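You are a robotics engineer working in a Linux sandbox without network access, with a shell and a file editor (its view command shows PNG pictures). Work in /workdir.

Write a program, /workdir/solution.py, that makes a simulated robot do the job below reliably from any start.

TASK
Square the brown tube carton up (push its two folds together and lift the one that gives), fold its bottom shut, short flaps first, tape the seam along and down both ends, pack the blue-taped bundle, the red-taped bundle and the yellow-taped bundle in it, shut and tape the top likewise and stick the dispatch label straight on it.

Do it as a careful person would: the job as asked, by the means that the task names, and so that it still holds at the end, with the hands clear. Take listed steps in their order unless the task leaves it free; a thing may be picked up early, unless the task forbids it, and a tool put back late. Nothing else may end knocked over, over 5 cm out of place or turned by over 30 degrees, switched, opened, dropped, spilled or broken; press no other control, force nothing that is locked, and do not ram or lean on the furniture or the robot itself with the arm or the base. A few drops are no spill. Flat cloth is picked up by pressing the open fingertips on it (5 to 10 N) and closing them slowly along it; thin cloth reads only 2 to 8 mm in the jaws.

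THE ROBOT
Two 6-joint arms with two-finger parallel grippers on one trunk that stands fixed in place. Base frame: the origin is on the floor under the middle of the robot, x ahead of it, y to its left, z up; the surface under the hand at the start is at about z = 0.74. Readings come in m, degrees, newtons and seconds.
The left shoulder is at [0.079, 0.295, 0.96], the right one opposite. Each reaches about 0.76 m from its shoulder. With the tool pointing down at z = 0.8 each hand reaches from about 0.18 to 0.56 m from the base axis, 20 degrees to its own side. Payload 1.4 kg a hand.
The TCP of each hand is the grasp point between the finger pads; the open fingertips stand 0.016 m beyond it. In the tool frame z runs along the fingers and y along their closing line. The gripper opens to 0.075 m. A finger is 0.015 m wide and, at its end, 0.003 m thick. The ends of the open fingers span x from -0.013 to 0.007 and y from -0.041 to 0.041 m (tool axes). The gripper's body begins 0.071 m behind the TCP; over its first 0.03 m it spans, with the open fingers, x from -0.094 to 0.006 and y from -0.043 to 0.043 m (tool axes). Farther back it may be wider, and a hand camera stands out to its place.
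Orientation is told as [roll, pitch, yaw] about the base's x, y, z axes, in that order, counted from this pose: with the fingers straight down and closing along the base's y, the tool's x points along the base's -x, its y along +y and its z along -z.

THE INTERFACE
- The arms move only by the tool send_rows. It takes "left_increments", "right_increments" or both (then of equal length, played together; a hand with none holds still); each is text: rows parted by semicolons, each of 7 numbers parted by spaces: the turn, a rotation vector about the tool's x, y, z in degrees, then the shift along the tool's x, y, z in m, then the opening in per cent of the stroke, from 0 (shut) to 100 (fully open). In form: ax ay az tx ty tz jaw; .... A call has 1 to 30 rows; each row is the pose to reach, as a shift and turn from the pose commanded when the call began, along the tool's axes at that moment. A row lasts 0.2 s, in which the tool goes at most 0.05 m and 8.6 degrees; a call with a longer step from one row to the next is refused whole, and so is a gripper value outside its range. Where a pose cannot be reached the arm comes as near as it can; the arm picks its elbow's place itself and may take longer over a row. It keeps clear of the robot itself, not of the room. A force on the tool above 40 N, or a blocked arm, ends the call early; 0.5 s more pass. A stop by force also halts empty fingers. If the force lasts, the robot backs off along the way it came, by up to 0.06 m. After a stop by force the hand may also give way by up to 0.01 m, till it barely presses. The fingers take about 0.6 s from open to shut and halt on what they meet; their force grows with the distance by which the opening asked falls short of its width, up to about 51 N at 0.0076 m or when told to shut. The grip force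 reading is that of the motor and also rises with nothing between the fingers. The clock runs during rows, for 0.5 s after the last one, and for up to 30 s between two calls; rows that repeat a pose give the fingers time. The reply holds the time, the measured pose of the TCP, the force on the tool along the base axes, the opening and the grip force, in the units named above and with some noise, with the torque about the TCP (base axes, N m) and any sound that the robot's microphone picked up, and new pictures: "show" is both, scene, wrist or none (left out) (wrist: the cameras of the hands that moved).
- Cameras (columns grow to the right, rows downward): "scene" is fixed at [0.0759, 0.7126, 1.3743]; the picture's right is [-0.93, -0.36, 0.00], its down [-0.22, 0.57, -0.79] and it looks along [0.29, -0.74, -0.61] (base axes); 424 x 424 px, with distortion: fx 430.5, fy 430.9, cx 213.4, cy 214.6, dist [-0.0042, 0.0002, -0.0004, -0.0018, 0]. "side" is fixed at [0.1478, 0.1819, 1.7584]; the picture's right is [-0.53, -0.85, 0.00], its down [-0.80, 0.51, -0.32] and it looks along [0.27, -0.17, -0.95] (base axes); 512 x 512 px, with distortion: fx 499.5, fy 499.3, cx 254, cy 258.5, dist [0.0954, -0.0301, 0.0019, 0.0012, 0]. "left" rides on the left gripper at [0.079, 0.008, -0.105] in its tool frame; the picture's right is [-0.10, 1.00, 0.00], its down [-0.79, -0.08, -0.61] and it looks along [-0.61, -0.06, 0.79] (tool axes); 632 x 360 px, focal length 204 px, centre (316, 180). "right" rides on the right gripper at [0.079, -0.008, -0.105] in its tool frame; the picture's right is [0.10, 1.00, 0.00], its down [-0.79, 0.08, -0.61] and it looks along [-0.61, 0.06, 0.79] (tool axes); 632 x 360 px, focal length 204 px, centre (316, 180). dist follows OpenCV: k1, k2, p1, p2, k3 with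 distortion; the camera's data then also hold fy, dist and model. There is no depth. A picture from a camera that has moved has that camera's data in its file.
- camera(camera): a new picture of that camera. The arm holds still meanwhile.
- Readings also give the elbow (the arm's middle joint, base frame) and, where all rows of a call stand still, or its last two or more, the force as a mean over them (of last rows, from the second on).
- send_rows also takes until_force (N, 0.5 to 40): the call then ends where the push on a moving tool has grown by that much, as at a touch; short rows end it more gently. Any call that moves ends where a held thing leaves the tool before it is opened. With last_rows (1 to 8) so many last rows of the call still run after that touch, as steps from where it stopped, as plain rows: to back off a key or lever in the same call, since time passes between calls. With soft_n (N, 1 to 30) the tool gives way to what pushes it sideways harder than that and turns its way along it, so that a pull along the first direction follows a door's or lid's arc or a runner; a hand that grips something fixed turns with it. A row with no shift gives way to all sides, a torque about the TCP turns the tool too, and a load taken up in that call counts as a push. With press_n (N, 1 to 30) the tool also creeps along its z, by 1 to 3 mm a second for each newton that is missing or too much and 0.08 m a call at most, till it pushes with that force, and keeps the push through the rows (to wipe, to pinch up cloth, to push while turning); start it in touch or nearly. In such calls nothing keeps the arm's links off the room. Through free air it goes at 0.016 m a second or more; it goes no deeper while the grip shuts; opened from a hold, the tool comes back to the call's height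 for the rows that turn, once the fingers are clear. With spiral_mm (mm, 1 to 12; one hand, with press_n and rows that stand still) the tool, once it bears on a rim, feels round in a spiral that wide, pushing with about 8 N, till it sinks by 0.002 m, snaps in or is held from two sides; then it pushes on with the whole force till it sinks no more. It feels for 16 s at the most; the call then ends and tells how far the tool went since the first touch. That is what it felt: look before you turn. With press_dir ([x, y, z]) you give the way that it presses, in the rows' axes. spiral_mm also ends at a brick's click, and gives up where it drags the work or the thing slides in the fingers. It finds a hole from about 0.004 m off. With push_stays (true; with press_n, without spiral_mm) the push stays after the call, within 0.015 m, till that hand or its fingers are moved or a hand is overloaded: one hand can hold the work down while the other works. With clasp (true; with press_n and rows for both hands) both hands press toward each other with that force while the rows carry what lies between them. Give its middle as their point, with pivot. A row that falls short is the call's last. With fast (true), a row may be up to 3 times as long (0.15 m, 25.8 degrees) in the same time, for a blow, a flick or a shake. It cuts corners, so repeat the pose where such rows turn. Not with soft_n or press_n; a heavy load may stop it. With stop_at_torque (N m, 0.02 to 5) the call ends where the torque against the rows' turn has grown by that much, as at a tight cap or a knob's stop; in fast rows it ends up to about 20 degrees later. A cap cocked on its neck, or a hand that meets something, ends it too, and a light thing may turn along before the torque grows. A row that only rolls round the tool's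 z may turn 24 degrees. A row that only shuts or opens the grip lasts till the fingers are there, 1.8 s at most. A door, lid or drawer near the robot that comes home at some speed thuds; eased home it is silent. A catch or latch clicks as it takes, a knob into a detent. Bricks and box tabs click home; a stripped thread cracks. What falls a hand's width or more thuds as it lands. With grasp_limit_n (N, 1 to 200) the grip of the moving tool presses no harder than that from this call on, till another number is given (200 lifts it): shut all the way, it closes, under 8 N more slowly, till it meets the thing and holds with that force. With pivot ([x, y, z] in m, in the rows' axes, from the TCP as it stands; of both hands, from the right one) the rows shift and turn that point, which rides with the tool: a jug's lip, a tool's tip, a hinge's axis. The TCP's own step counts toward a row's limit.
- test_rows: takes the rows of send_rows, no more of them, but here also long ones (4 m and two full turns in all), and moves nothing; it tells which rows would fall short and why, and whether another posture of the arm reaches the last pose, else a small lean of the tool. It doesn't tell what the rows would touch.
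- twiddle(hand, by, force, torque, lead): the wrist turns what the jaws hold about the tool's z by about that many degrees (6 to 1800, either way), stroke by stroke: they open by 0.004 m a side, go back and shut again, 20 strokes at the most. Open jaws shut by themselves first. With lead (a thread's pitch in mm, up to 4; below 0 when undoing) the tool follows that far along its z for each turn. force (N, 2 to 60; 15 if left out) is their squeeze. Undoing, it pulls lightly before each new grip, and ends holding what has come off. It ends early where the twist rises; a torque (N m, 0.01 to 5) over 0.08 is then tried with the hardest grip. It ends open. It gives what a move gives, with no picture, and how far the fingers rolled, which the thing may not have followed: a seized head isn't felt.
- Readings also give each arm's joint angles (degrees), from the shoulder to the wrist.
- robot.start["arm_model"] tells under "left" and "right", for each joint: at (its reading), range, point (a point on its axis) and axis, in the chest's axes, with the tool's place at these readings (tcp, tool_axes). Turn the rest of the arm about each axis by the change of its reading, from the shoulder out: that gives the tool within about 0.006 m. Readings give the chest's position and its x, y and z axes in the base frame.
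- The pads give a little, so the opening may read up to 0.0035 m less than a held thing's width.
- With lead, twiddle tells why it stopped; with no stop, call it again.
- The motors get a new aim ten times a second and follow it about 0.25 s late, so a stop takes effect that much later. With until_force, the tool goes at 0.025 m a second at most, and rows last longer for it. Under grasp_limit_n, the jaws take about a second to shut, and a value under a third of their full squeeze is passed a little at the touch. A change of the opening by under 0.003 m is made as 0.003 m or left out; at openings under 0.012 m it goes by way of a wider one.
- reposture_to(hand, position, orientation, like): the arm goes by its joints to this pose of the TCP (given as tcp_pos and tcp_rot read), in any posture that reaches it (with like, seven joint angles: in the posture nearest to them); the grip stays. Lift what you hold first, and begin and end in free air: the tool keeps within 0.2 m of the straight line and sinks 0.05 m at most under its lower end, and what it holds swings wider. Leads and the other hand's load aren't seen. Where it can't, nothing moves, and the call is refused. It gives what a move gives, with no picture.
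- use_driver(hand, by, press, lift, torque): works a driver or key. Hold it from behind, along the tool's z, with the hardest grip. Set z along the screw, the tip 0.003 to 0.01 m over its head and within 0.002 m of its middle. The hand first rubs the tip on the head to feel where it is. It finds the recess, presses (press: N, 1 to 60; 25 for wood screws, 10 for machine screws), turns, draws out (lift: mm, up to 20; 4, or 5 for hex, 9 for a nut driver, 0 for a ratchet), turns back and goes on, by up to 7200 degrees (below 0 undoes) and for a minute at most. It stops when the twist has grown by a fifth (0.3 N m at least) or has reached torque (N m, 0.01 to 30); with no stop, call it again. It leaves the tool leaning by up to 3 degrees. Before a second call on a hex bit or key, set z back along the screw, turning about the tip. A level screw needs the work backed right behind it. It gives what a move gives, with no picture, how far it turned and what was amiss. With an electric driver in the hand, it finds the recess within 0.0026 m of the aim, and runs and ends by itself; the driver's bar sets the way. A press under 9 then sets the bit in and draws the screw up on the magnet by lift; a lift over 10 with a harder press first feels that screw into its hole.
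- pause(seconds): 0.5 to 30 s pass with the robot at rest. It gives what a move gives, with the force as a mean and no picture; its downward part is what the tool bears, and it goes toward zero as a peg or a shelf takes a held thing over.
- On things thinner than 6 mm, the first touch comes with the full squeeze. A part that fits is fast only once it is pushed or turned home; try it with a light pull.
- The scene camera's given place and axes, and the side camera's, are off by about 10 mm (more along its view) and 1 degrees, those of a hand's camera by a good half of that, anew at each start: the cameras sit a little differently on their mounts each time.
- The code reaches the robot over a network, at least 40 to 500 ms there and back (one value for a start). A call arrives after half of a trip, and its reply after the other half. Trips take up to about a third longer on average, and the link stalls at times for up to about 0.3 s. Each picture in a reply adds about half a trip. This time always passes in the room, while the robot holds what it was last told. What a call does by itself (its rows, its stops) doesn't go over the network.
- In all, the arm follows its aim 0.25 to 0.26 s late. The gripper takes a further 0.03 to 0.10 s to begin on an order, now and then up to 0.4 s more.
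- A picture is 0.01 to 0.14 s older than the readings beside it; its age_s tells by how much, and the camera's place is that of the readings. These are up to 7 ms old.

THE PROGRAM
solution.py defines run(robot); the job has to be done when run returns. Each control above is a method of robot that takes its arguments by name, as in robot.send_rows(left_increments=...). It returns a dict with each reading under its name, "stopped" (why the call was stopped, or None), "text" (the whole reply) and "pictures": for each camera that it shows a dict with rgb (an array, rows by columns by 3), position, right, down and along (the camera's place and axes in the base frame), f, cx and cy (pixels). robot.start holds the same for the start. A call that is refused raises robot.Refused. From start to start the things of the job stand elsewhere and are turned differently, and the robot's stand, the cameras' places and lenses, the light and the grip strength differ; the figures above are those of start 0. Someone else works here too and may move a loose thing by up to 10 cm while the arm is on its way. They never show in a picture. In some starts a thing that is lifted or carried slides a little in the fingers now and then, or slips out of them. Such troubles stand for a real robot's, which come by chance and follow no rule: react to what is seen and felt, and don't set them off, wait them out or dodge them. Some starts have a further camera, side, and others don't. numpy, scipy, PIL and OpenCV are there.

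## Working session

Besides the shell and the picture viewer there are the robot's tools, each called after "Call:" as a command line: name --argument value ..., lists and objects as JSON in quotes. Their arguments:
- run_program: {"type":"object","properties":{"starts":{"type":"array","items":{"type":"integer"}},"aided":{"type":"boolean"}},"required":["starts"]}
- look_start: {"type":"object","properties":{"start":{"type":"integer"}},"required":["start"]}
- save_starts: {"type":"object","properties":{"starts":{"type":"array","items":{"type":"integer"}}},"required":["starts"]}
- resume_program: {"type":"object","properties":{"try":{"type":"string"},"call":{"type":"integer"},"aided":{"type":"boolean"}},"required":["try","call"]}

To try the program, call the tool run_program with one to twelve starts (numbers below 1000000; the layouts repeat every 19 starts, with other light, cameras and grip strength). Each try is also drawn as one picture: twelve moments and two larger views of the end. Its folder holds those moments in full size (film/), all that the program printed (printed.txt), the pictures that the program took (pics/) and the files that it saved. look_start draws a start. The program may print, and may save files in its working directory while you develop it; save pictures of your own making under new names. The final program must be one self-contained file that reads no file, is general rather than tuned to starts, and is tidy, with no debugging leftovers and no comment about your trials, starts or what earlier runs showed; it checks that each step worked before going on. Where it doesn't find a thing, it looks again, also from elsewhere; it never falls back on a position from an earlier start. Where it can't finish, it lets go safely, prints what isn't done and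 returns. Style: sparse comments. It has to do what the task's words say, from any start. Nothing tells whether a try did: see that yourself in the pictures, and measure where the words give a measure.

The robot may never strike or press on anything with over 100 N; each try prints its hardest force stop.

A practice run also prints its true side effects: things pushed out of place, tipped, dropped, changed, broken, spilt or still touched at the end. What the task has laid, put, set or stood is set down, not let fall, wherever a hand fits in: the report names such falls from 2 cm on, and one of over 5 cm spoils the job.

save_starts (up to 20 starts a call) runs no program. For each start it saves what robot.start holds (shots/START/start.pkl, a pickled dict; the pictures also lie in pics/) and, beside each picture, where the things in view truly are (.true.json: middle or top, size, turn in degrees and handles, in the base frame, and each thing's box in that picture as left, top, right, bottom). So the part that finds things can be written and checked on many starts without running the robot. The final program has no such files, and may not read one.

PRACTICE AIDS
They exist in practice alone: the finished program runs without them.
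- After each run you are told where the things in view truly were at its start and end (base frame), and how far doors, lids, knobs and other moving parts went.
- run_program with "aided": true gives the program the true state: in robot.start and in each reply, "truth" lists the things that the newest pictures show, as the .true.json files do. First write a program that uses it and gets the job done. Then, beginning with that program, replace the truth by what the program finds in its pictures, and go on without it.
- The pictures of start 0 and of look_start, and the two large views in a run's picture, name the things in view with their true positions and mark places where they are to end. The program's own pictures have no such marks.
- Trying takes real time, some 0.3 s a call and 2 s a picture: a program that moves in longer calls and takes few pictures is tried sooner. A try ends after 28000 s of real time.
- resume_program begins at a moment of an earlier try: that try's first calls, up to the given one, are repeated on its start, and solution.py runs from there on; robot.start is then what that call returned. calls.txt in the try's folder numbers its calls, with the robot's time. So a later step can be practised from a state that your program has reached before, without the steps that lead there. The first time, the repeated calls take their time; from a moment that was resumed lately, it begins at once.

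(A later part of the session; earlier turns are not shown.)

```bash
cd /workdir && cat src/50_things.py src/65_planning.py
```

```text
# ---------------------------------------------------------------- the things

CARD = 0.0036
LENGTH, WIDTH, DEPTH = 0.24, 0.16, 0.101
HALF = ((LENGTH + CARD) / 2, (WIDTH + CARD) / 2)
SPAN = (WIDTH / 2, LENGTH / 2) * 2
FLAP, SLOT = 0.08, 0.004

# The carton's x points to the robot's left or toward the robot, so the flaps are the left, near, right and far one.
SIDES = ("left", "near", "right", "far")
OPEN, CREASED, TRAPPED, FOLDED, SHUT = (0, 0, 0, 0), (50, 0, 50, 0), (85, 0, 85, 35), (85, 42, 85, 42), (90, 90, 90, 90)
FLAP_STAGES = (OPEN, (0, 0, 50, 0), CREASED, TRAPPED, FOLDED, SHUT)


class Carton:
    """Stands at a spot, its lower end open or sealed. The frame is in the middle of the upper mouth, x along the seam.

    Sides count round from +x, so 0 and 2 are the short ones."""

    def __init__(self, at, corner=90.0, flaps=OPEN, sealed=False):
        self.at, self.corner, self.flaps, self.sealed = at, corner, tuple(flaps), sealed
        self.height = DEPTH + 0.001 + (CARD if sealed else FLAP)
        self.frame = self.mouth()

    def mouth(self):
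        return self.at.along(z=self.height)

    def but(self, **changes):
        return type(self)(**{"at": self.at, "corner": self.corner, "flaps": self.flaps, "sealed": self.sealed, **changes})

    def reversed(self):
        return self.but(at=self.at.turned(rz(180)), flaps=self.flaps[2:] + self.flaps[:2])

    def wall(self, k):
        """The middle of a wall's upper edge: x outward, y along the edge."""
        slant = vec(cos(self.corner), sin(self.corner), 0)
        middle, facing = (vec(LENGTH / 2, 0, 0), self.corner - 90) if k % 2 == 0 else (WIDTH / 2 * slant, 90)
        return self.frame @ (Pose(R=rz(180 * (k // 2))) @ Pose(middle, rz(facing)).along(CARD / 2))

    def flap(self, k, angle):
        """A flap's axes: x out of its outer face, z from its hinge to its edge."""
        return self.wall(k).along(z=-CARD * (k % 2 == 0)).turned(ry(-np.asarray(angle)))

    def shapes(self):
        solids = []
        for k, half in enumerate(SPAN):
            lower = self.wall(k).along(z=-DEPTH + CARD * (k % 2 == 0)).turned(rx(180) @ ry(-90 * self.sealed))
            solids.append(slab(self.wall(k), (-CARD / 2, -half, -DEPTH), (CARD / 2, half, 0)))
            solids += [slab(pose, (-CARD / 2, SLOT - half, 0), (CARD / 2, half - SLOT, FLAP)) for pose in (self.flap(k, self.flaps[k]), lower)]
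        return [("card", solids)]

    def walls(self):
        return [Box(self.wall(k), (-CARD / 2, -half, -self.height), (CARD / 2, half, 0)) for k, half in enumerate(SPAN)]

    def leaf(self, k, angle=None):
        flap = self.flap(k, self.flaps[k] if angle is None else angle)
        return Box(flap, (-CARD / 2, SLOT - SPAN[k], 0), (CARD / 2, SPAN[k] - SLOT, FLAP))

    def boxes(self):
        return self.walls() + [self.leaf(k) for k in range(4)]

    def bulk(self, above=0.0):
        return Box(self.frame, (-HALF[0] - CARD / 2, -HALF[1] - CARD / 2, -self.height), (HALF[0] + CARD / 2, HALF[1] + CARD / 2, above))


class Lying(Carton):
    """On a long wall, with the spot under the middle of it: x toward the fold that rises, y away from the mouth."""

    def mouth(self):
        return self.at @ Pose(vec(WIDTH / 2 * cos(self.corner), -DEPTH / 2, CARD + WIDTH / 2 * sin(self.corner)), rx(90))


def row(colour, z, xs, ys, weight=1.0):
    return [(colour, x, y, z, weight) for x in np.atleast_1d(xs) for y in np.atleast_1d(ys)]


def ring(colour, z, x, y, radius, count):
    return [(colour, x + radius * cos(a), y + radius * sin(a), z, 1.0) for a in np.arange(count) * 360 / count]


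FLAT = SimpleNamespace(
    name="carton", yaws=np.arange(-165, -14, 3), least=0.45,
    probes=row("card", 0.008, np.linspace(-0.105, 0.265, 7), (-0.112, 0, 0.112)) + row("card", 0.008, (-0.105, 0.265), (-0.055, 0.055))
    + row("card", 0.008, np.linspace(-0.1, 0.26, 6), (-0.15, 0.15), -1) + row("card", 0.008, (-0.14, 0.3), (-0.1, -0.03, 0.03, 0.1), -1),
    shapes=lambda at: Lying(at, 2).shapes(),
    boxes=lambda at: [Box(at, (-0.124, -0.131, 0), (0.284, 0.131, 0.013))])

BAND, BUNDLE_HALF = 0.062, vec(0.11, 0.019, 0.0175)


def bundle(colour):
    return SimpleNamespace(
        name=colour + " bundle", colour=colour, yaws=np.arange(-90, 90, 5), least=0.45, share=0.25,
        hand="left", jaw=80, squeeze=25, widths=(0.029, 0.047), weight=4.0,
        balls=np.array([(x, 0, BUNDLE_HALF[2], 0.02) for x in np.linspace(-0.095, 0.095, 7)]),
        probes=row(colour, 0.025, (-BAND - 0.005, -BAND + 0.005, BAND - 0.005, BAND + 0.005), (-0.006, 0.006))
        + row(colour, 0.025, (-0.1, -0.02, 0.02, 0.1), 0, -1),
        shapes=lambda at: [(colour, [drum(at @ Pose((x, 0, 0.017), ry(90)), 0.019, -0.012, 0.012, 12) for x in (-BAND, BAND)])],
        boxes=lambda at: [Box(at.along(z=BUNDLE_HALF[2]), -BUNDLE_HALF, BUNDLE_HALF)])


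BUNDLES = [bundle(colour) for colour in ("blue", "red", "yellow")]

# The tape gun lies on its side, its nose toward +x.
ROLL, ROLLER, GUN_MIDDLE = vec(0.034, 0.01, 0), vec(0.142, -0.05, 0), 0.029
GUN = SimpleNamespace(
    name="tape gun", yaws=np.arange(-180, 180, 5), least=0.4, share=0.55,
    hand="right", jaw=70, squeeze=200, widths=(0.017, 0.026), weight=4.9,
    balls=np.array([(x, -0.017, GUN_MIDDLE, 0.02) for x in (-0.138, -0.105)] + [(0.1, -0.025, GUN_MIDDLE, 0.031), (0.14, -0.043, GUN_MIDDLE, 0.028)]
                   + [(0.028 + 0.03 * cos(a), 0.007 + 0.03 * sin(a), GUN_MIDDLE, 0.03) for a in range(0, 360, 72)]),
    probes=ring("orange", 0.053, *ROLL[:2], 0.045, 8) + ring("blue", 0.053, *ROLL[:2], 0.024, 4)
    + row("blue", 0.035, np.linspace(-0.14, -0.05, 6), -0.017) + row("blue", 0.035, (-0.12, -0.07), (-0.055, 0.02), -1),
    shapes=lambda at: [("orange", [drum(at.along(*ROLL), 0.053, 0.004, 0.052)]),
                       ("blue", [drum(at.along(*ROLL), 0.036, 0.051, 0.052)]),
                       ("blue", [slab(at, (-0.1535, -0.027, 0.014), (-0.028, -0.007, 0.044))])],
    boxes=lambda at: [Box(at, (-0.155, -0.03, 0), (-0.03, -0.004, 0.048)), Box(at, (-0.035, -0.055, 0), (0.09, 0.064, 0.058)),
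                      Box(at, (0.09, -0.063, 0), (0.157, -0.01, 0.056))])

# The label lies on its feeder and overhangs it toward -x.
LABEL_HALF, LABEL_HEIGHT = (0.057, 0.038), 0.0752
LABEL = SimpleNamespace(
    name="label", yaws=np.arange(-60, 91, 5), least=0.35, share=0.55,
    probes=row("white", LABEL_HEIGHT, (-0.048, -0.015, 0.015, 0.048), (-0.03, 0.03))
    + row("white", LABEL_HEIGHT, (-0.04, 0, 0.04), (-0.05, 0.05), -1) + row("white", LABEL_HEIGHT, (-0.07, 0.07), (-0.02, 0.02), -1),
    shapes=lambda at: [("white", [slab(at, (-LABEL_HALF[0], -LABEL_HALF[1], LABEL_HEIGHT), (*LABEL_HALF, LABEL_HEIGHT + 0.0001))])],
    boxes=lambda at: [Box(at, (-0.036, -0.06, 0), (0.086, 0.06, 0.076)), Box(at, (-0.057, -0.038, 0.072), (0, 0.038, 0.078))])

# The leaflet leans back toward +x from the middle of its foot.
LEANING = 27.0
LEAFLET = SimpleNamespace(
    name="leaflet", yaws=np.arange(-30, 76, 3), least=0.3,
    probes=[probe for z in (0.02, 0.12, 0.24) for x in [z * sin(LEANING) / cos(LEANING)] for probe in
            row("white", z, x, np.linspace(-0.195, 0.195, 7)) + row("white", z, x, (-0.235, 0.235), -1)]
    + row("white", 0.02, -0.035, np.linspace(-0.195, 0.195, 7), -1),
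    shapes=lambda at: [("white", [slab(at.turned(ry(LEANING)), (0, -0.21, 0), (0.0001, 0.21, 0.297))])],
    boxes=lambda at: [Box(at.turned(ry(LEANING)), (0, -0.21, -0.05), (0.25, 0.21, 0.297))])


# ---------------------------------------------------------------- planning

EITHER = (-1, 0, 1, 0)


def plan(**ranges):
    """Marks a method that works a motion out, and rates its ease, for values within these ranges."""
    def mark(method):
        method.ranges = ranges
        return method
    return mark


def sign(value):
    return np.where(value < 0, -1.0, 1.0)


class Planner(Eyes):
    def __init__(self, robot):
        super().__init__(robot)
        self.grips, self.homes, self.moves = {}, {}, 0

    def best(self, method, *given, **ranges):
        return self.suited(method, *given, search(lambda c: [method(*given, c).ease], effort=2, **{**method.ranges, **ranges}))

    def suited(self, method, *given):
        motion = method(*given)
        motion.c, motion.ease = given[-1], np.min(motion.ease)
        return motion

    def best_spot(self, uses, **ranges):
        """The spot that suits all its uses, each a planning method with its arguments. Gives the spot and its ease.

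        Each spot tries several variants of each use; those that did well at good spots are bred on."""
        rng, stock, variants = np.random.default_rng(3), {}, 8

        def score(c):
            eases, fittest = [], []
            for k, (method, *given) in enumerate(uses(spot(*[np.repeat(v, variants) for v in (c.x, c.y, c.yaw)]))):
                low, wished, high, _, named = spans(method.ranges)
                size = (len(c.x) * variants, len(low))
                parents = rng.choice(stock.get(k, [wished]), size[0]) + rng.normal(size=size) * (high - low) * rng.choice((0, 0.04, 0.12), size)
                trials = np.where(rng.random(size) < (0.08 if stock else 0.7), rng.uniform(low, high, size), np.clip(parents, low, high))
                ease = method(*given, named(trials.T)).ease.reshape(-1, variants)
                eases.append(ease.max(1))
                fittest.append(trials.reshape(*ease.shape, -1)[np.arange(len(ease)), ease.argmax(1)])
            good = np.argsort(-np.minimum(eases, 15).sum(0))[:len(c.x) // 4]
            stock.update({k: trials[good] for k, trials in enumerate(fittest)})
            return eases

        c = search(score, effort=2, **ranges)
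        return spot(c.x, c.y, c.yaw), c.ease

    def well_placed(self, uses, enough, moving, move, *given, **ranges):
        """Tells whether the carton's spot suits some uses; if there is a clearly better one, moves it there instead."""
        carton = self.carton
        ease = min(self.best(*use).ease for use in uses(carton))
        if ease < max(enough - 4 * self.moves, -6):
            goal, better = self.best_spot(lambda at: [*uses(carton.but(at=at)), (moving, carton, *given, at)], **ranges)
            if better > ease + 4:
                self.moves += 1
                move(*given, goal)
                return False
        self.moves = 0
        return True

    def room(self, box, without=()):
        """The ease for a thing that fills this box."""
        points = box.points((7, 5, 3))
        gaps = [np.minimum(other.distance(points).min(-1), box.distance(other.points()).min(-1)) for other in self.obstacles("carton", *without)]
        return least(*[8 + 1000 * gap for gap in gaps])

    def support(self, box):
        """How far inside the edge of table and bench a box stands."""
        cells = np.round((box.points((5, 3, 1)) - PLAN[0, 0]) / CELL).astype(int)
        return least(1000 * self.footing[tuple(np.clip(cells[..., k], 0, PLAN.shape[k] - 1) for k in range(2))].min(-1))

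    # ------------------------------------------------------------ keeping track of things

    def place(self, carton):
        self.carton = carton
        self.boxes["carton"] = carton.boxes()

    def fit(self, guess, views, doubt, reaches):
        def carton(v):
            return guess.but(at=spot(*v[:3]), corner=v[3], flaps=v[4:])

        values = np.array([*guess.at.p[:2], guess.at.yaw, guess.corner, *guess.flaps])
        fit = adjust(lambda v: carton(v).shapes(), values, np.multiply((0.01, 0.01, 3, 3, 4, 4, 4, 4), doubt), views, reaches)
        fit.carton = carton(fit.values)
        return fit

    def inspect(self, hands, doubt=1):
        """Corrects the carton's place and shape from where the cameras are now. Tells whether they show it about as expected."""
        fit = self.fit(self.carton, self.shoot(*hands, *self.fixed), doubt, (20, 10, 5, 3))
        if fit.share > 0.6:
            self.place(fit.carton)
        return fit.share > 0.6

    def review(self, hands, *others):
        """Sees what has become of the carton: what was expected, or else one of the others."""
        if not self.inspect(hands, 2):
            self.locate(self.carton, *others)

    def locate(self, *guesses):
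        """Looks for the carton with the hands clear, wherever near its guessed places it may be."""
        guesses, views = guesses or [self.carton], []
        for attempt in range(3):
            for hand in HANDS:
                target = guesses[0].frame @ vec(0, 0, -DEPTH / 2)
                if self.peer(hand, target, slope=(20, 55 - 12 * attempt, 80), distance=(0.25, 0.36, 0.6), avoid=self.wary(0.06)):
                    views += self.shoot(hand)
            views += self.shoot(*self.fixed)
            fits = [self.fit(guess, views, 3, (24, 12, 6, 3)) for guess in guesses]
            if max(fit.share for fit in fits) < 0.75:
                shifts = np.arange(-0.15, 0.16, 0.03)
                trials = [guess.but(at=guess.at.moved(x, y).turned(rz(turn)))
                          for guess in guesses for x in shifts for y in shifts for turn in (-40, -20, 0, 20, 40)]
                trials.sort(key=lambda trial: -overlap(views, *trial.shapes()[0]))
                fits += [self.fit(trial, views, 4, (30, 20, 12, 6, 3)) for trial in trials[:5]]
            fit = max(fits, key=lambda fit: fit.share * fit.matched)
            if fit.share > 0.65:
                return self.place(fit.carton)
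        raise Trouble("the carton cannot be made out")

    def wary(self, margin):
        points = np.vstack([box.points() for box in self.boxes["carton"]])
        return [Box(Pose(), points.min(0) - margin, points.max(0) + margin)]

    def check(self, thing, *hands):
        """Corrects a thing's place from where the cameras are now; if it has gone, finds it anew and says so."""
        at, views = self.at[thing.name], self.shoot(*hands, *self.fixed)
        fit = adjust(lambda v: thing.shapes(spot(*v)), (*at.p[:2], at.yaw), (0.008, 0.008, 3), views, (14, 7, 4, 3))
        if fit.share > thing.share and fit.matched > 15:
            self.note(thing, fit.values)
            return at.gap(self.at[thing.name])[0] < 0.015
        self.look_for(thing)
        return False

    def look_for(self, thing):
        near, views = self.at[thing.name].p, []
        for hand in sorted(HANDS, key=lambda hand: norm(ROOT[hand] - near)) * 2:
            if self.peer(hand, near, slope=(35, 50 if views else 70, 89), distance=(0.22, 0.33, 0.6), avoid=[LOW_DOWN]):
                views += self.shoot(hand, *self.fixed)
                place = self.spy(thing, views, near)
                if place is not None:
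                    return self.note(thing, place)
        for more in self.sweep():
            views += more
            place = self.spy(thing, views)
            if place is not None:
                return self.note(thing, place)
        raise Trouble("the %s is nowhere to be seen" % thing.name)

    # ------------------------------------------------------------ getting there and away

    def rest(self, *hands):
        for hand in hands or HANDS:
            if self.aimed(hand).gap(REST[hand])[0] > 0.01:
                self.go(hand, REST[hand])

    def stand_by(self, motion):
        """Takes the hands to where a motion begins, and a hand that it does not use out of the way."""
        if motion.ease < -7:
            raise Trouble("there is no room for the arms")
        for hand in set(HANDS) - set(motion.ready):
            self.rest(hand)
        for hand, (pose, jaw) in motion.ready.items():
            jaw = self.jaw[hand] if self.load[hand][0] else jaw
            self.grip(hand, jaw)
            if self.stance(hand, pose, jaw, self.held[hand]).apart(self.stance(OTHER[hand])) < min(motion.ease, 30) - 2:
                self.rest(OTHER[hand])
            self.go(hand, pose)

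    def prepare(self, method, *given, **ranges):
        """Plans a motion at the carton, goes to its beginning, and suits it to what is seen from there."""
        motion = self.best(method, self.carton, *given, **ranges)
        self.stand_by(motion)
        expected = self.carton
        if not self.inspect(motion.ready) or expected.at.gap(self.carton.at)[0] > 0.02:
            raise Trouble("the carton is not where it was")
        return self.suited(method, self.carton, *given, motion.c)

    def withdraw(self):
        """Lets go of the carton and draws the hands back from whatever they touch."""
        for hand in HANDS:
            self.told[hand] = self.reading(hand)
            self.anchor(hand)
            if min(self.stance(hand).gap(box) for box in [TABLE_TOP, *self.obstacles("trunk")]) > 20:
                continue
            if 0.001 < self.width(hand) < 0.008:
                self.grip(hand, 40)
            tool, other = self.tool(hand), self.stance(OTHER[hand])
            away = lambda c: tool.along(z=-c.back).moved(z=c.up)

            def score(c):
                arm = self.stance(hand, away(c), self.jaw[hand], self.held[hand])
                return [self.ease(arm, beside=other, avoid=[TABLE_TOP, *self.boxes.get("carton", ())])]

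            try:
                self.move(0.06, **{hand: away(search(score, back=(0, 0.05, 0.09), up=(0, 0.02, 0.12)))})
            except Trouble:
                pass

    # ------------------------------------------------------------ carrying things

    def holds(self, thing):
        return self.width(thing.hand) > thing.widths[0]

    def grasp(self, thing, method, *given, **ranges):
        """Closes the fingers on a thing on the table."""
        hand = thing.hand
        for _ in range(5):
            motion = self.best(method, self.at[thing.name], *given, **ranges)
            self.stand_by(motion)
            if not self.check(thing, hand):
                continue
            self.homes.setdefault(thing.name, self.at[thing.name])
            pose = self.at[thing.name] @ motion.grip
            self.move(0.08, **{hand: [pose.moved(z=0.04), pose.moved(z=0.01)]})
            self.exact(0.002, **{hand: pose})
            if self.tool(hand).gap(pose)[0] < 0.006:
                self.grip(hand, 0, thing.squeeze)
            if self.holds(thing) and self.width(hand) < thing.widths[1]:
                self.grips[thing.name] = motion.grip
                self.hold(hand, motion.grip, thing.balls, thing.weight)
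                del self.boxes[thing.name]
                return motion
            self.grip(hand, thing.jaw)
            self.move(0.1, **{hand: pose.moved(z=0.06)})
            self.look_for(thing)
        raise Trouble("the %s cannot be taken hold of" % thing.name)

    def lift(self, thing, method, *given, **ranges):
        grip = self.grasp(thing, method, *given, **ranges).grip
        self.move(0.06, **{thing.hand: (self.at[thing.name] @ grip).moved(z=0.025)})
        self.check_grip(thing, thing.hand)

    def views_of_load(self, hand, *cameras):
        balls, self.held[hand] = self.held[hand], NOTHING
        views = self.shoot(*cameras, *self.fixed)
        self.held[hand] = balls
        return views

    def check_grip(self, thing, *hands):
        """Sees how a carried thing has slid between the pads. A little is allowed for; after more it has to be taken anew."""
        views, tool, meant = self.views_of_load(thing.hand, *hands), self.tool(thing.hand), self.grips[thing.name]
        if not self.holds(thing):
            raise Trouble("the %s has slipped out" % thing.name)
        fits = [adjust(lambda v: thing.shapes(tool @ nudge(v) @ meant.inv()), (0, 0, down, 0, tilt, 0), (0.006, 0.002, 0.005, 1.5, 4, 1), views, (24, 12, 6, 3))
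                for down, tilt in ((0, 0), (0.012, 0), (0.026, 0), (0, -12), (0, 12))]
        fit = max(fits, key=lambda fit: fit.share * (1.15 if fit is fits[0] else 1))
        if fit.share > 0.4 and fit.matched > 15:
            self.grips[thing.name] = meant @ nudge(fit.values * (1, 0, 1, 0, 1, 0)).inv()
            self.hold(thing.hand, self.grips[thing.name], thing.balls, thing.weight)
            if norm(fit.values[:3]) > 0.012 or abs(fit.values[4]) > 7:
                raise Trouble("the %s has slid in the fingers" % thing.name)
        return fit

    def set_down(self, thing, pose, jaw):
        """Lowers a thing from just above its place, and lets go."""
        self.move(0.05, **{thing.hand: pose.moved(z=0.006)})
        self.hold(thing.hand)
        self.move(0.05, **{thing.hand: pose})
        self.grip(thing.hand, jaw)
        del self.grips[thing.name]

    def lay(self, thing, goal):
        pose = goal @ self.grips[thing.name]
        if self.aimed(thing.hand).gap(pose)[0] > 0.035:
            self.go(thing.hand, pose.moved(z=0.03))
        self.set_down(thing, pose, thing.jaw)
        self.note(thing, (*goal.p[:2], goal.yaw))
        self.move(0.1, **{thing.hand: pose.moved(z=0.06)})
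        self.check(thing, thing.hand)

    def free_hands(self):
        """Lays a carried thing back where it was, or finds it where it has fallen."""
        lost = {}
        for thing in (GUN, *BUNDLES):
            if thing.name in self.grips and not self.holds(thing):
                lost[thing.name] = self.tool(thing.hand) @ self.grips.pop(thing.name).inv()
                self.note(thing, (*lost[thing.name].p[:2], lost[thing.name].yaw))
                self.hold(thing.hand)
        self.withdraw()
        for thing in (GUN, *BUNDLES):
            if thing.name in self.grips:
                self.lay(thing, self.at[thing.name])
            elif thing.name in lost:
                self.look_for(thing)

    def guesses(self):
        carton = self.carton
        if isinstance(carton, Lying):
            return [carton] + [carton.but(corner=corner) for corner in (88, 45, 20, 4) if not carton.sealed]
        return [carton] + [carton.but(flaps=flaps) for flaps in FLAP_STAGES]

    def persist(self, done, advance, patience=6):
        """Takes step after step, looking afresh after any trouble, until the result is there."""
        troubles = []
        while len(troubles) < patience:
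            try:
                if troubles:
                    self.free_hands()
                    self.locate(*self.guesses())
                for _ in range(14):
                    if done():
                        return
                    advance()
                raise Trouble("the steps lead nowhere")
            except (Trouble, self.robot.Refused) as trouble:
                troubles.append(trouble)
        raise Trouble(troubles[-1])
```

```bash
cd /workdir && cat src/80_closing.py
```

```text
# ---------------------------------------------------------------- folding the flaps

FOLDING_SPOTS = dict(x=(0.28, 0.39, 0.58), y=(-0.2, 0.02, 0.25), yaw=(65, 97, 125))
TAPING_SPOTS = dict(x=(0.28, 0.44, 0.62), y=(-0.32, -0.04, 0.25), yaw=(100, 145, 185))


class Folding(Opening):
    @plan(swing=(-20, 0, 20), lean=(66, 72, 76), along=(-0.02, 0, 0.02))
    def creasing(self, carton, k, c):
        hand, R = "left" if k else "right", carton.wall(k).R @ aim(c.swing, c.lean)

        def edge(angle):
            return with_point(EDGE, carton.flap(k, angle) @ vec(0, c.along, FLAP - 0.002), R)

        arm = self.stance(hand, edge(column(0, 0, 40, 80)).moved(z=column(0.04, 0, 0, 0)))
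        ease = least(self.ease(arm), 10 + self.ease(arm, avoid=[*carton.walls(), carton.leaf(1), carton.leaf(3)]))
        return SimpleNamespace(ease=ease, hand=hand, edge=edge, ready={hand: (edge(carton.flaps[k]).moved(z=0.04), 0)})

    def crease(self, k):
        """From across the carton, the fingers' sloping edge bears down on a short flap, which slides inward along it."""
        m = self.prepare(self.creasing, k)
        hand, first = m.hand, self.carton.flaps[k]
        angles = np.linspace(first, 82, 9)
        down = m.edge(angles)
        self.move(0.1, **{hand: m.edge(first).moved(z=0.008)})
        self.move(0.05, **{hand: pushing(hand, down, np.interp(angles - first, (0, 10, 35), (3, 5, 7))[:, None] * down.R[:, 0], EDGE)})
        self.move(0.1, **{hand: [m.edge(vec(65, 45, 25)), m.edge(10).moved(z=0.04)]})
        self.bend(**{OTHER[hand]: 52})
        self.review([hand], *self.guesses())

    def bend(self, **angles):
        self.place(self.carton.but(flaps=[angles.get(name, angle) for name, angle in zip(SIDES, self.carton.flaps)]))

    # ------------------------------------------------------------ the long flaps, pinched

    def pinching(self, carton, k, hand, c, last):
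        side, first = 1 if (k == 3) == (hand == "left") else -1, carton.flaps[k]

        def grip(angle, at=carton.at):
            return pinch(carton.but(at=at).flap(k, angle), side * c.along, 0.058, -side, c.lean)

        arm = self.stance(hand, grip(first + column(0, 0, 0.5, 1) * (last - first)).along(z=column(-0.045, 0, 0, 0)), 20)
        ease = self.ease(arm, avoid=[carton.leaf(4 - k)], touch=[*carton.walls(), carton.leaf(0), carton.leaf(2)])
        return SimpleNamespace(ease=ease, k=k, hand=hand, grip=grip, ready={hand: (grip(first).along(z=-0.045), 40)})

    def roll(self, m, angles, down):
        self.move(0.05, 20, **{m.hand: pushing(m.hand, m.grip(vec(*angles), self.carton.at), -np.reshape(down, (-1, 1)) * UP)})
        if not 0.001 < self.width(m.hand) < 0.008:
            raise Trouble("the flap is not in the fingers")

    def nip(self, m):
        self.move(0.06, **{m.hand: m.grip(self.carton.flaps[m.k])})
        self.grip(m.hand, 0)
        self.roll(m, [self.carton.flaps[m.k]], 0)

    def leave(self, m, angle):
        pose = m.grip(angle, self.carton.at)
        self.move(0.05, 20, **{m.hand: pose})
        self.grip(m.hand, 30)
        self.move(0.08, **{m.hand: pose.along(z=-0.045)})
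        self.bend(**{SIDES[m.k]: angle})
        self.review([m.hand], *self.guesses())

    @plan(lean=(40, 74, 95), along=(0.07, 0.088, 0.1), swing=(-8, 0, 18), last=(56, 75, 75))
    def trapping(self, carton, c):
        def across(angle, lean, out=0.0):
            return with_point(LENS, carton.flap(2, angle).moved(z=CARD) @ vec(0.002 + out, -0.015, 0.058), carton.frame.R @ aim(c.swing, lean))

        m = self.pinching(carton, 3, "left", c, c.last)
        m.across, m.away = across, across(90, 46).moved(*np.moveaxis(toward(carton.at, column(0, -0.05), column(0.015, 0.03), column(0.03, 0.1)), -1, 0))
        right = self.stance("right", across(column(40, 70, 100, 100), column(72, 78, 40, 40), column(0.035, 0, 0, 0)))
        m.ease = least(m.ease, 8 + self.ease(self.stance("left", m.grip(column(0, 0, 0, 40))), right), self.ease(self.stance("right", m.away)))
        m.ready["right"] = (across(carton.flaps[2] - 8, 72, 0.03), 0)
        return m

    def trap(self):
        """The right hand holds both short flaps down, with its tip and its camera, while the left rolls the far flap over them."""
        m = self.prepare(self.trapping)
        self.nip(m)
        angles, leans, forces = np.array([(40, 72, 0), (55, 75, 3), (70, 78, 4), (85, 78, 4), (90, 62, 4), (95, 46, 5), (100, 40, 5)], float).T
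        self.move(0.05, 20, right=pushing("right", m.across(angles, leans), -forces[:, None] * self.carton.flap(2, angles).R[..., 0], LENS))
        self.roll(m, np.linspace(self.carton.flaps[3], 40, 5), 7)
        self.move(0.1, right=m.away)
        self.roll(m, (*np.linspace(48, m.c.last, 4), m.c.last, 50, 42), (7, 8, 9, 9, 9, 5, 2.5))
        self.bend(left=86, right=86)
        self.leave(m, 32)

    @plan(lean=(20, 74, 95), along=(0.04, 0.088, 0.1), last=(56, 68, 68))
    def rolling(self, carton, k, hand, c):
        return self.pinching(carton, k, hand, c, c.last)

    def roll_in(self, k, hand):
        m = self.prepare(self.rolling, k, hand)
        self.nip(m)
        self.roll(m, (*np.linspace(self.carton.flaps[k], m.c.last, 8), m.c.last, 50, 40), (6, 8, *[9] * 7, 5, 2))
        self.leave(m, 30)

    @plan(lean=(10, 74, 95), along=(0.03, 0.088, 0.1))
    def hauling(self, carton, k, hand, goal, c):
        angle = 48 * (carton.flaps[k] > 15)
        m, on_way = self.pinching(carton, k, hand, c, angle), carton.but(at=carton.at.blend(goal, column(0.25, 0.5, 0.75, 1)))
        arms = self.stance(hand, m.grip(angle, on_way.at)), self.stance(hand, m.grip(carton.flaps[k], goal).along(z=column(0, -0.045)), 30)
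        m.ease, m.angle = least(m.ease, *map(self.ease, arms), self.room(on_way.bulk(0.06)), self.support(on_way.bulk()) + 25), angle
        return m

    def haul(self, k, hand, goal):
        """Takes the carton along by a flap; an open tube would be drawn askew, so it is carried."""
        m = self.prepare(self.hauling, k, hand, goal)
        lifted = not m.angle and not self.carton.sealed
        self.nip(m)
        for _ in range(3):
            at = self.carton.at
            far, turned = at.gap(goal)
            if far < 0.008 and turned < 2.5:
                break
            pull = 5.0 * self.carton.sealed * unit(goal.p - at.p) * min(1.0, far / 0.01) + (1.0 if lifted else -2.5) * UP
            on_way = m.grip(m.angle, at.blend(goal, np.linspace(0, 1, 9))).moved(z=0.015 * lifted)
            self.move(0.06, 20, **{hand: pushing(hand, on_way, pull)})
            self.place(self.carton.but(at=goal))
            self.roll(m, [m.angle], 0 if lifted else 2.5)
            grip, tool, angle = goal.inv() @ m.grip(m.angle, goal), self.tool(hand), self.carton.flaps[k]
            yaw = (tool @ grip.inv()).yaw
            self.place(self.carton.but(at=spot(*(tool.p - rz(yaw) @ grip.p)[:2], yaw)))
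            self.bend(**{SIDES[k]: m.angle})
            if not self.inspect([hand], 1.5):
                raise Trouble("the carton has not followed")
            self.bend(**{SIDES[k]: angle})
        self.leave(m, self.carton.flaps[k])

    def stands_well(self, uses, enough=5, **ranges):
        """Tells whether the open carton's spot suits these uses; if not, hauls it to a better one."""
        eases = {(k, hand): self.best(self.hauling, self.carton, k, hand, self.carton.at).ease for k in (3, 1) for hand in HANDS}
        k, hand = (3, "left") if eases[3, "left"] > 5 else max(eases, key=eases.get)
        return self.well_placed(uses, enough, self.hauling, self.haul, k, hand, **ranges)

    @plan(along=(-0.06, 0, 0.06, 2), left_swing=(-88, 45, 88, 1), right_swing=(-88, 45, 88, 1), left_lean=(15, 40, 70), right_lean=(15, 40, 70))
    def flattening(self, carton, c):
        def tip(hand, share, out=0.0):
            k, along, R = (3, c.along, aim(180 + c.left_swing, c.left_lean)) if hand == "left" else (1, -c.along, aim(180 + c.right_swing, c.right_lean))
            flap = carton.flap(k, carton.flaps[k] + share * (90 - carton.flaps[k]))
            return with_point(TIP, flap @ vec(0.005 + out, along, 0.052), carton.wall(k).R @ R), -flap.R[..., 0]

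        arms = [self.stance(hand, tip(hand, column(0, 0, 1), column(0.025, 0, 0))[0]) for hand in HANDS]
        return SimpleNamespace(ease=self.ease(*arms, touch=carton.boxes()), tip=tip, ready={hand: (tip(hand, 0, 0.025)[0], 0) for hand in HANDS})

    def flatten(self):
        """Pressed right down from both sides at once, the long flaps spring back less far."""
        m = self.prepare(self.flattening)
        shares, forces = column(0, 0.2, 0.4, 0.6, 0.8, 1, 1, 1, 0.7, 0.45, 0.3), column(0, 2.5, 5, 7, 8, 10, 13, 13, 5, 1.5, 0)
        paths = {hand: m.tip(hand, shares) for hand in HANDS}
        self.move(0.05, **{hand: [pushing(hand, pose, forces[..., None] * inward), m.tip(hand, 0.3, 0.035)[0]] for hand, (pose, inward) in paths.items()})
        self.bend(near=50, far=50)
        self.review(HANDS, *self.guesses())

    def folding_uses(self, carton):
        creased = carton.but(at=carton.at.turned(rz(0 if carton.sealed else -5)), flaps=CREASED)
        return [(self.creasing, carton, 2), (self.creasing, carton, 0), (self.trapping, creased)]


# ---------------------------------------------------------------- taping

NOSE = ROLLER + GUN_MIDDLE * UP
GUN_UPRIGHT = np.array([[-1.0, 0, 0], [0, 0, 1], [0, 1, 0]])

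# Where the roller's axis is when it touches an end wall or the top, and how far down the ends it goes.
END, TOP, LOWEST = LENGTH / 2 + CARD + 0.012, CARD / 2 + 0.012, -0.058

# The roller's way: place along the seam, height, the gun's tilt, and the push along and down. It rounds the edges lightly.
UP_THE_END = [(-END - 0.015, LOWEST, 75, 0, 0), (-END, LOWEST, 75, 1, 0), (-END, LOWEST, 75, 5.2, 0), (-END, -0.007, 75, 5.2, 0)]
ONTO_THE_TOP = [(-END, -0.005, 75, 1, 0), (-END, 0.009, 75, 0, 0), (-0.128, TOP + 0.004, 75, 0, 0), (-0.114, TOP + 0.004, 74, 0, 0),
                (-0.11, TOP, 73, 0, 1), (-0.109, TOP, 73, 0, 7.5), (-0.025, TOP, 70, 0, 7.5)]
ALONG_THE_TOP = [(0.04, TOP, 55, 0, 7.5), (0.1, TOP, 35, 0, 7.5)]
OVER_THE_EDGE = [(0.116, TOP, 32, 0, 7), (0.116, TOP, 32, 0, 1), (0.133, TOP + 0.002, 30, 0, 0), (END + 0.008, 0.004, 30, 0, 0), (END + 0.008, -0.012, 30, 0, 0),
                 (END, -0.012, 30, -1, 0), (END, -0.014, 30, -5.2, 0)]
DOWN_THE_END = [(END, LOWEST, 30, -5.2, 0)]


def gun_grip(backward, lean, along=-0.061):
    return Pose(vec(along, -0.017, GUN_MIDDLE - 0.006), aim(180 * backward, lean))


class Taping(Folding):
    @plan(along=(-0.14, -0.062, -0.06, 8), lean=(-10, 10, 50))
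    def turning(self, at, goal, c):
        grip, on_way = gun_grip(False, c.lean, c.along), at.blend(goal, column(0, 0, 0.33, 0.66, 1, 1))
        arm = self.stance("right", on_way.moved(z=column(0.05, 0, 0, 0, 0, 0.05)) @ grip, GUN.jaw)
        boxes = GUN.boxes(at.blend(goal, column(0.33, 0.66, 1)))
        clear = [8 + 1000 * self.carton.bulk(FLAP).distance(box.points((3, 2, 1))).min(-1) for box in boxes]
        ease = least(self.ease(arm, avoid=self.boxes["carton"], without=[GUN.name]) + 5, *clear, *[self.room(box, [GUN.name]) for box in boxes],
                     self.support(Box(on_way, (-0.03, -0.04, 0), (0.09, 0.05, 0))))
        return SimpleNamespace(ease=ease, grip=grip, ready={"right": ((at @ grip).moved(z=0.05), GUN.jaw)})

    @plan(lean=(-12, 0, 12))
    def wielding(self, at, c):
        grip = gun_grip(True, c.lean)
        arm = self.stance("right", at.moved(z=column(0.1, 0)) @ grip, GUN.jaw)
        ease = self.ease(arm, avoid=self.boxes["carton"], without=[GUN.name])
        return SimpleNamespace(ease=ease, grip=grip, ready={"right": ((at @ grip).moved(z=0.06), GUN.jaw)})

    def turn_gun(self, goal):
        """Draws the gun along the table by its handle."""
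        grip = self.grasp(GUN, self.turning, goal).grip
        at = self.at[GUN.name]
        self.hold("right", grip, GUN.balls, GUN.weight / 3)
        self.move(0.05, 20, right=at.blend(goal, np.linspace(0, 1, 5)) @ grip)
        self.hold("right")
        self.exact(0.003, right=goal @ grip)
        self.lay(GUN, goal)

    def take_gun(self, lean):
        """Taping needs the hand the other way round on the handle than the gun's place allows, so it is turned first."""
        if self.best(self.wielding, self.at[GUN.name], lean=(lean, lean, lean)).ease < 8:
            at, held = self.at[GUN.name], plan(lean=(lean, lean, lean))(lambda at, c: self.wielding(at, c))
            x, y, yaw = *at.p[:2], at.yaw
            self.turn_gun(self.best_spot(lambda goal: [(self.turning, at, goal), (held, goal)], x=(0.22, x, 0.7), y=(-0.65, y, 0), yaw=(20, 65, 150))[0])
        self.lift(GUN, self.wielding, lean=(lean, lean, lean))

    @plan(lean=(-12, 0, 12), astride_at=(0.05, 0.06, 0.085), astride_swing=(-25, 0, 25), astride_lean=(30, 40, 72),
          aside_at=(-0.03, 0.01, 0.04), aside_swing=(-15, 30, 75), aside_lean=(20, 35, 72))
    def taping(self, carton, c):
        frame, grip = carton.frame, self.grips.get(GUN.name) or gun_grip(True, c.lean)
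        held = np.column_stack([gun_grip(True, np.mean(c.lean)).inv() @ GUN.balls[:, :3], GUN.balls[:, 3]])

        def gun(x, z, tilt):
            return frame @ with_point(NOSE, vec(x, 0, z), ry(-np.asarray(tilt)) @ GUN_UPRIGHT) @ grip

        def astride(z):
            off_middle = FLAP * (sin(carton.flaps[3]) - sin(carton.flaps[1])) / 2 * np.clip(z / 0.045, 0, 1)
            return frame @ with_point(TIP, vec(c.astride_at, off_middle, z), aim(180 + c.astride_swing, c.astride_lean))

        def aside(z, y=-0.02):
            return frame @ with_point(TIP, vec(c.aside_at, y, z), aim(90 + c.aside_swing, c.aside_lean))

        early = self.stance("right", gun(column(-0.175, -END, -0.122, -0.03), column(0, LOWEST, TOP, TOP), column(75, 75, 72, 70)), 29, held)
        late = self.stance("right", gun(column(-0.03, 0.04, 0.1, END, END, END + 0.035), column(TOP, TOP, TOP, LOWEST, LOWEST, -0.05), column(70, 55, 35, 30, 57, 57)), 29, held)
        ease = least(self.ease(early, self.stance("left", astride(column(0.09, 0.005, 0.005, 0.03)), 50)),
                     self.ease(late, self.stance("left", aside(column(0.04, 0.04, 0, 0, 0, 0), column(-0.085, -0.085, *[-0.02] * 4)))))
        return SimpleNamespace(ease=ease, gun=gun, astride=astride, aside=aside, roller=grip.inv() @ NOSE, error=np.zeros(3),
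                               ready={"right": (gun(-0.175, 0, 75), 0), "left": (astride(0.09), 100)})

    def draw(self, m, way):
        """Leads the roller along a way. Gives the sounds: the tape rips as it is laid, and snaps when it is cut or torn."""
        x, z, tilt, along, down = np.array(way, float).T
        self.sounds = []
        self.move(0.035, 15, right=pushing("right", m.gun(x, z, tilt), toward(self.carton.at, self.firmness * along, 0, -down), m.roller))
        return self.sounds

    def follow(self, m, axis, touched):
        """Takes the carton to be where the roller touches it: it may have slid, and the reckoning is a little off."""
        error = (self.carton.frame.inv() @ self.tool("right") @ m.roller)[axis] - touched
        self.place(self.carton.but(at=self.carton.at.along(*np.clip(error, -0.012, (0.05, 0, 0.012)) * np.eye(3)[axis])))
        return self.suited(self.taping, self.carton, m.c)

    def bear_down(self, pose):
        """The left hand presses as hard as its soft arm can without counting as blocked."""
        self.move(0.08, left=pushing("left", pose, -11 * UP))
        room = min(np.divide(MOST_BEYOND, self.told["left"].gap(self.reading("left"))))
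        self.move(0.08, left=pushing("left", pose, -min(11 * room, 20) * UP))

    def tape(self):
        """The left hand holds the long flaps down, then the carton, while the right draws the gun up, along and down."""
        lean = self.best(self.taping, self.carton).c.lean
        self.take_gun(lean)
        self.lay_tape(lean)

    def lay_tape(self, lean):
        m = self.prepare(self.taping, lean=lean)
        self.check_grip(GUN, *HANDS)
        m = self.suited(self.taping, self.carton, m.c)
        for z, down, jaw in ((0.062, 0, 100), (0.045, 6, 100), (0.035, 9, 75), (0.025, 11, 58), (0.015, 11, 45), (0.005, 11, 35)):
            self.move(0.05, jaw={"left": jaw}, left=pushing("left", m.astride(z), -down * UP))
        self.bear_down(m.astride(0.003))
        up = self.draw(m, UP_THE_END)
        m = self.follow(m, 0, -END)
        self.draw(m, ONTO_THE_TOP[:1])
        self.move(0.2, left=pushing("left", m.astride(0.003), -12 * UP))
        top = self.draw(m, ONTO_THE_TOP[1:])
        self.move(0.1, left=[m.astride(0.01), m.astride(0.05)])
        self.move(0.15, jaw={"left": 0}, left=m.aside(0.04, -0.085))
        self.place(self.carton.but(flaps=SHUT))
        self.inspect(["left"])
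        top += self.draw(self.suited(self.taping, self.carton, m.c), ALONG_THE_TOP)
        m = self.follow(m, 2, TOP)
        self.move(0.1, left=[m.aside(0.025), m.aside(0.008)])
        self.bear_down(m.aside(0.002))
        top += self.draw(m, OVER_THE_EDGE)
        down = self.draw(m, DOWN_THE_END)
        cut = any("snap" in self.draw(m, [(END, LOWEST, tilt, -5, 0)]) for tilt in (44, 52, 58, 64))
        self.draw(m, [(END, LOWEST, 52, 0, 0), (END + 0.035, LOWEST + 0.01, 57, 0, 0)])
        self.move(0.2, left=[m.aside(0.005), m.aside(0.05)])
        self.place(self.carton.but(at=spot(*self.carton.at.p[:2], self.carton.at.yaw)))
        self.strip_whole = cut and all("rip" in part and "snap" not in part for part in (up, top, down))
        self.rest("left")
        self.lay(GUN, self.at[GUN.name])
        self.review(["left"], *self.guesses())
        if not self.taped():
            self.firmness = min(1.3, self.firmness + 0.1)
            raise Trouble("the tape does not run along the seam and down both ends")

    def taped(self):
        return self.strip_whole and min(self.carton.flaps) > 78

    def shut(self):
        left, near, right, far = self.carton.flaps
        if min(left, right) < 70:
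            k = 2 if right < 25 else 0 if left < 25 else None
            if k is not None and far < 15:
                if self.stands_well(lambda carton: [(self.creasing, carton, k)], 0, **FOLDING_SPOTS):
                    self.crease(k)
            elif self.stands_well(lambda carton: [(self.trapping, carton)], 2, **FOLDING_SPOTS):
                self.trap()
        elif min(near, far) < 15:
            k = 1 if near < far else 3
            hand = max(HANDS, key=lambda hand: self.best(self.rolling, self.carton, k, hand).ease)
            if self.stands_well(lambda carton: [(self.rolling, carton, k, hand)], 2, **FOLDING_SPOTS):
                self.roll_in(k, hand)
        elif self.stands_well(lambda carton: [(self.taping, carton), (self.flattening, carton)], 5, **TAPING_SPOTS):
            self.flatten() if sin(near) + sin(far) < 1.38 else self.tape()

    def folding_spot(self, lying, hand, *more):
        def uses(at):
            upright = Carton(at, 90, OPEN, lying.sealed)
            return [*self.folding_uses(upright), (self.standing, lying, hand, at), *[(method, upright) for method in more]]

        return self.best_spot(uses, **FOLDING_SPOTS)

    def raise_up(self, *more):
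        if self.carton.corner < 68:
            return self.open_up()
        hand = "right" if self.best(self.grasping, self.carton, "right").ease > 5 else max(HANDS, key=lambda hand: self.best(self.grasping, self.carton, hand).ease)
        self.stand(hand, self.folding_spot(self.carton, hand, *more)[0])

    def stand_up(self, *more):
        self.persist(lambda: not isinstance(self.carton, Lying), lambda: self.raise_up(*more))

    def close(self):
        self.strip_whole, self.firmness = False, 1.1 if self.carton.sealed else 1.0
        self.persist(self.taped, self.shut, 8)
```

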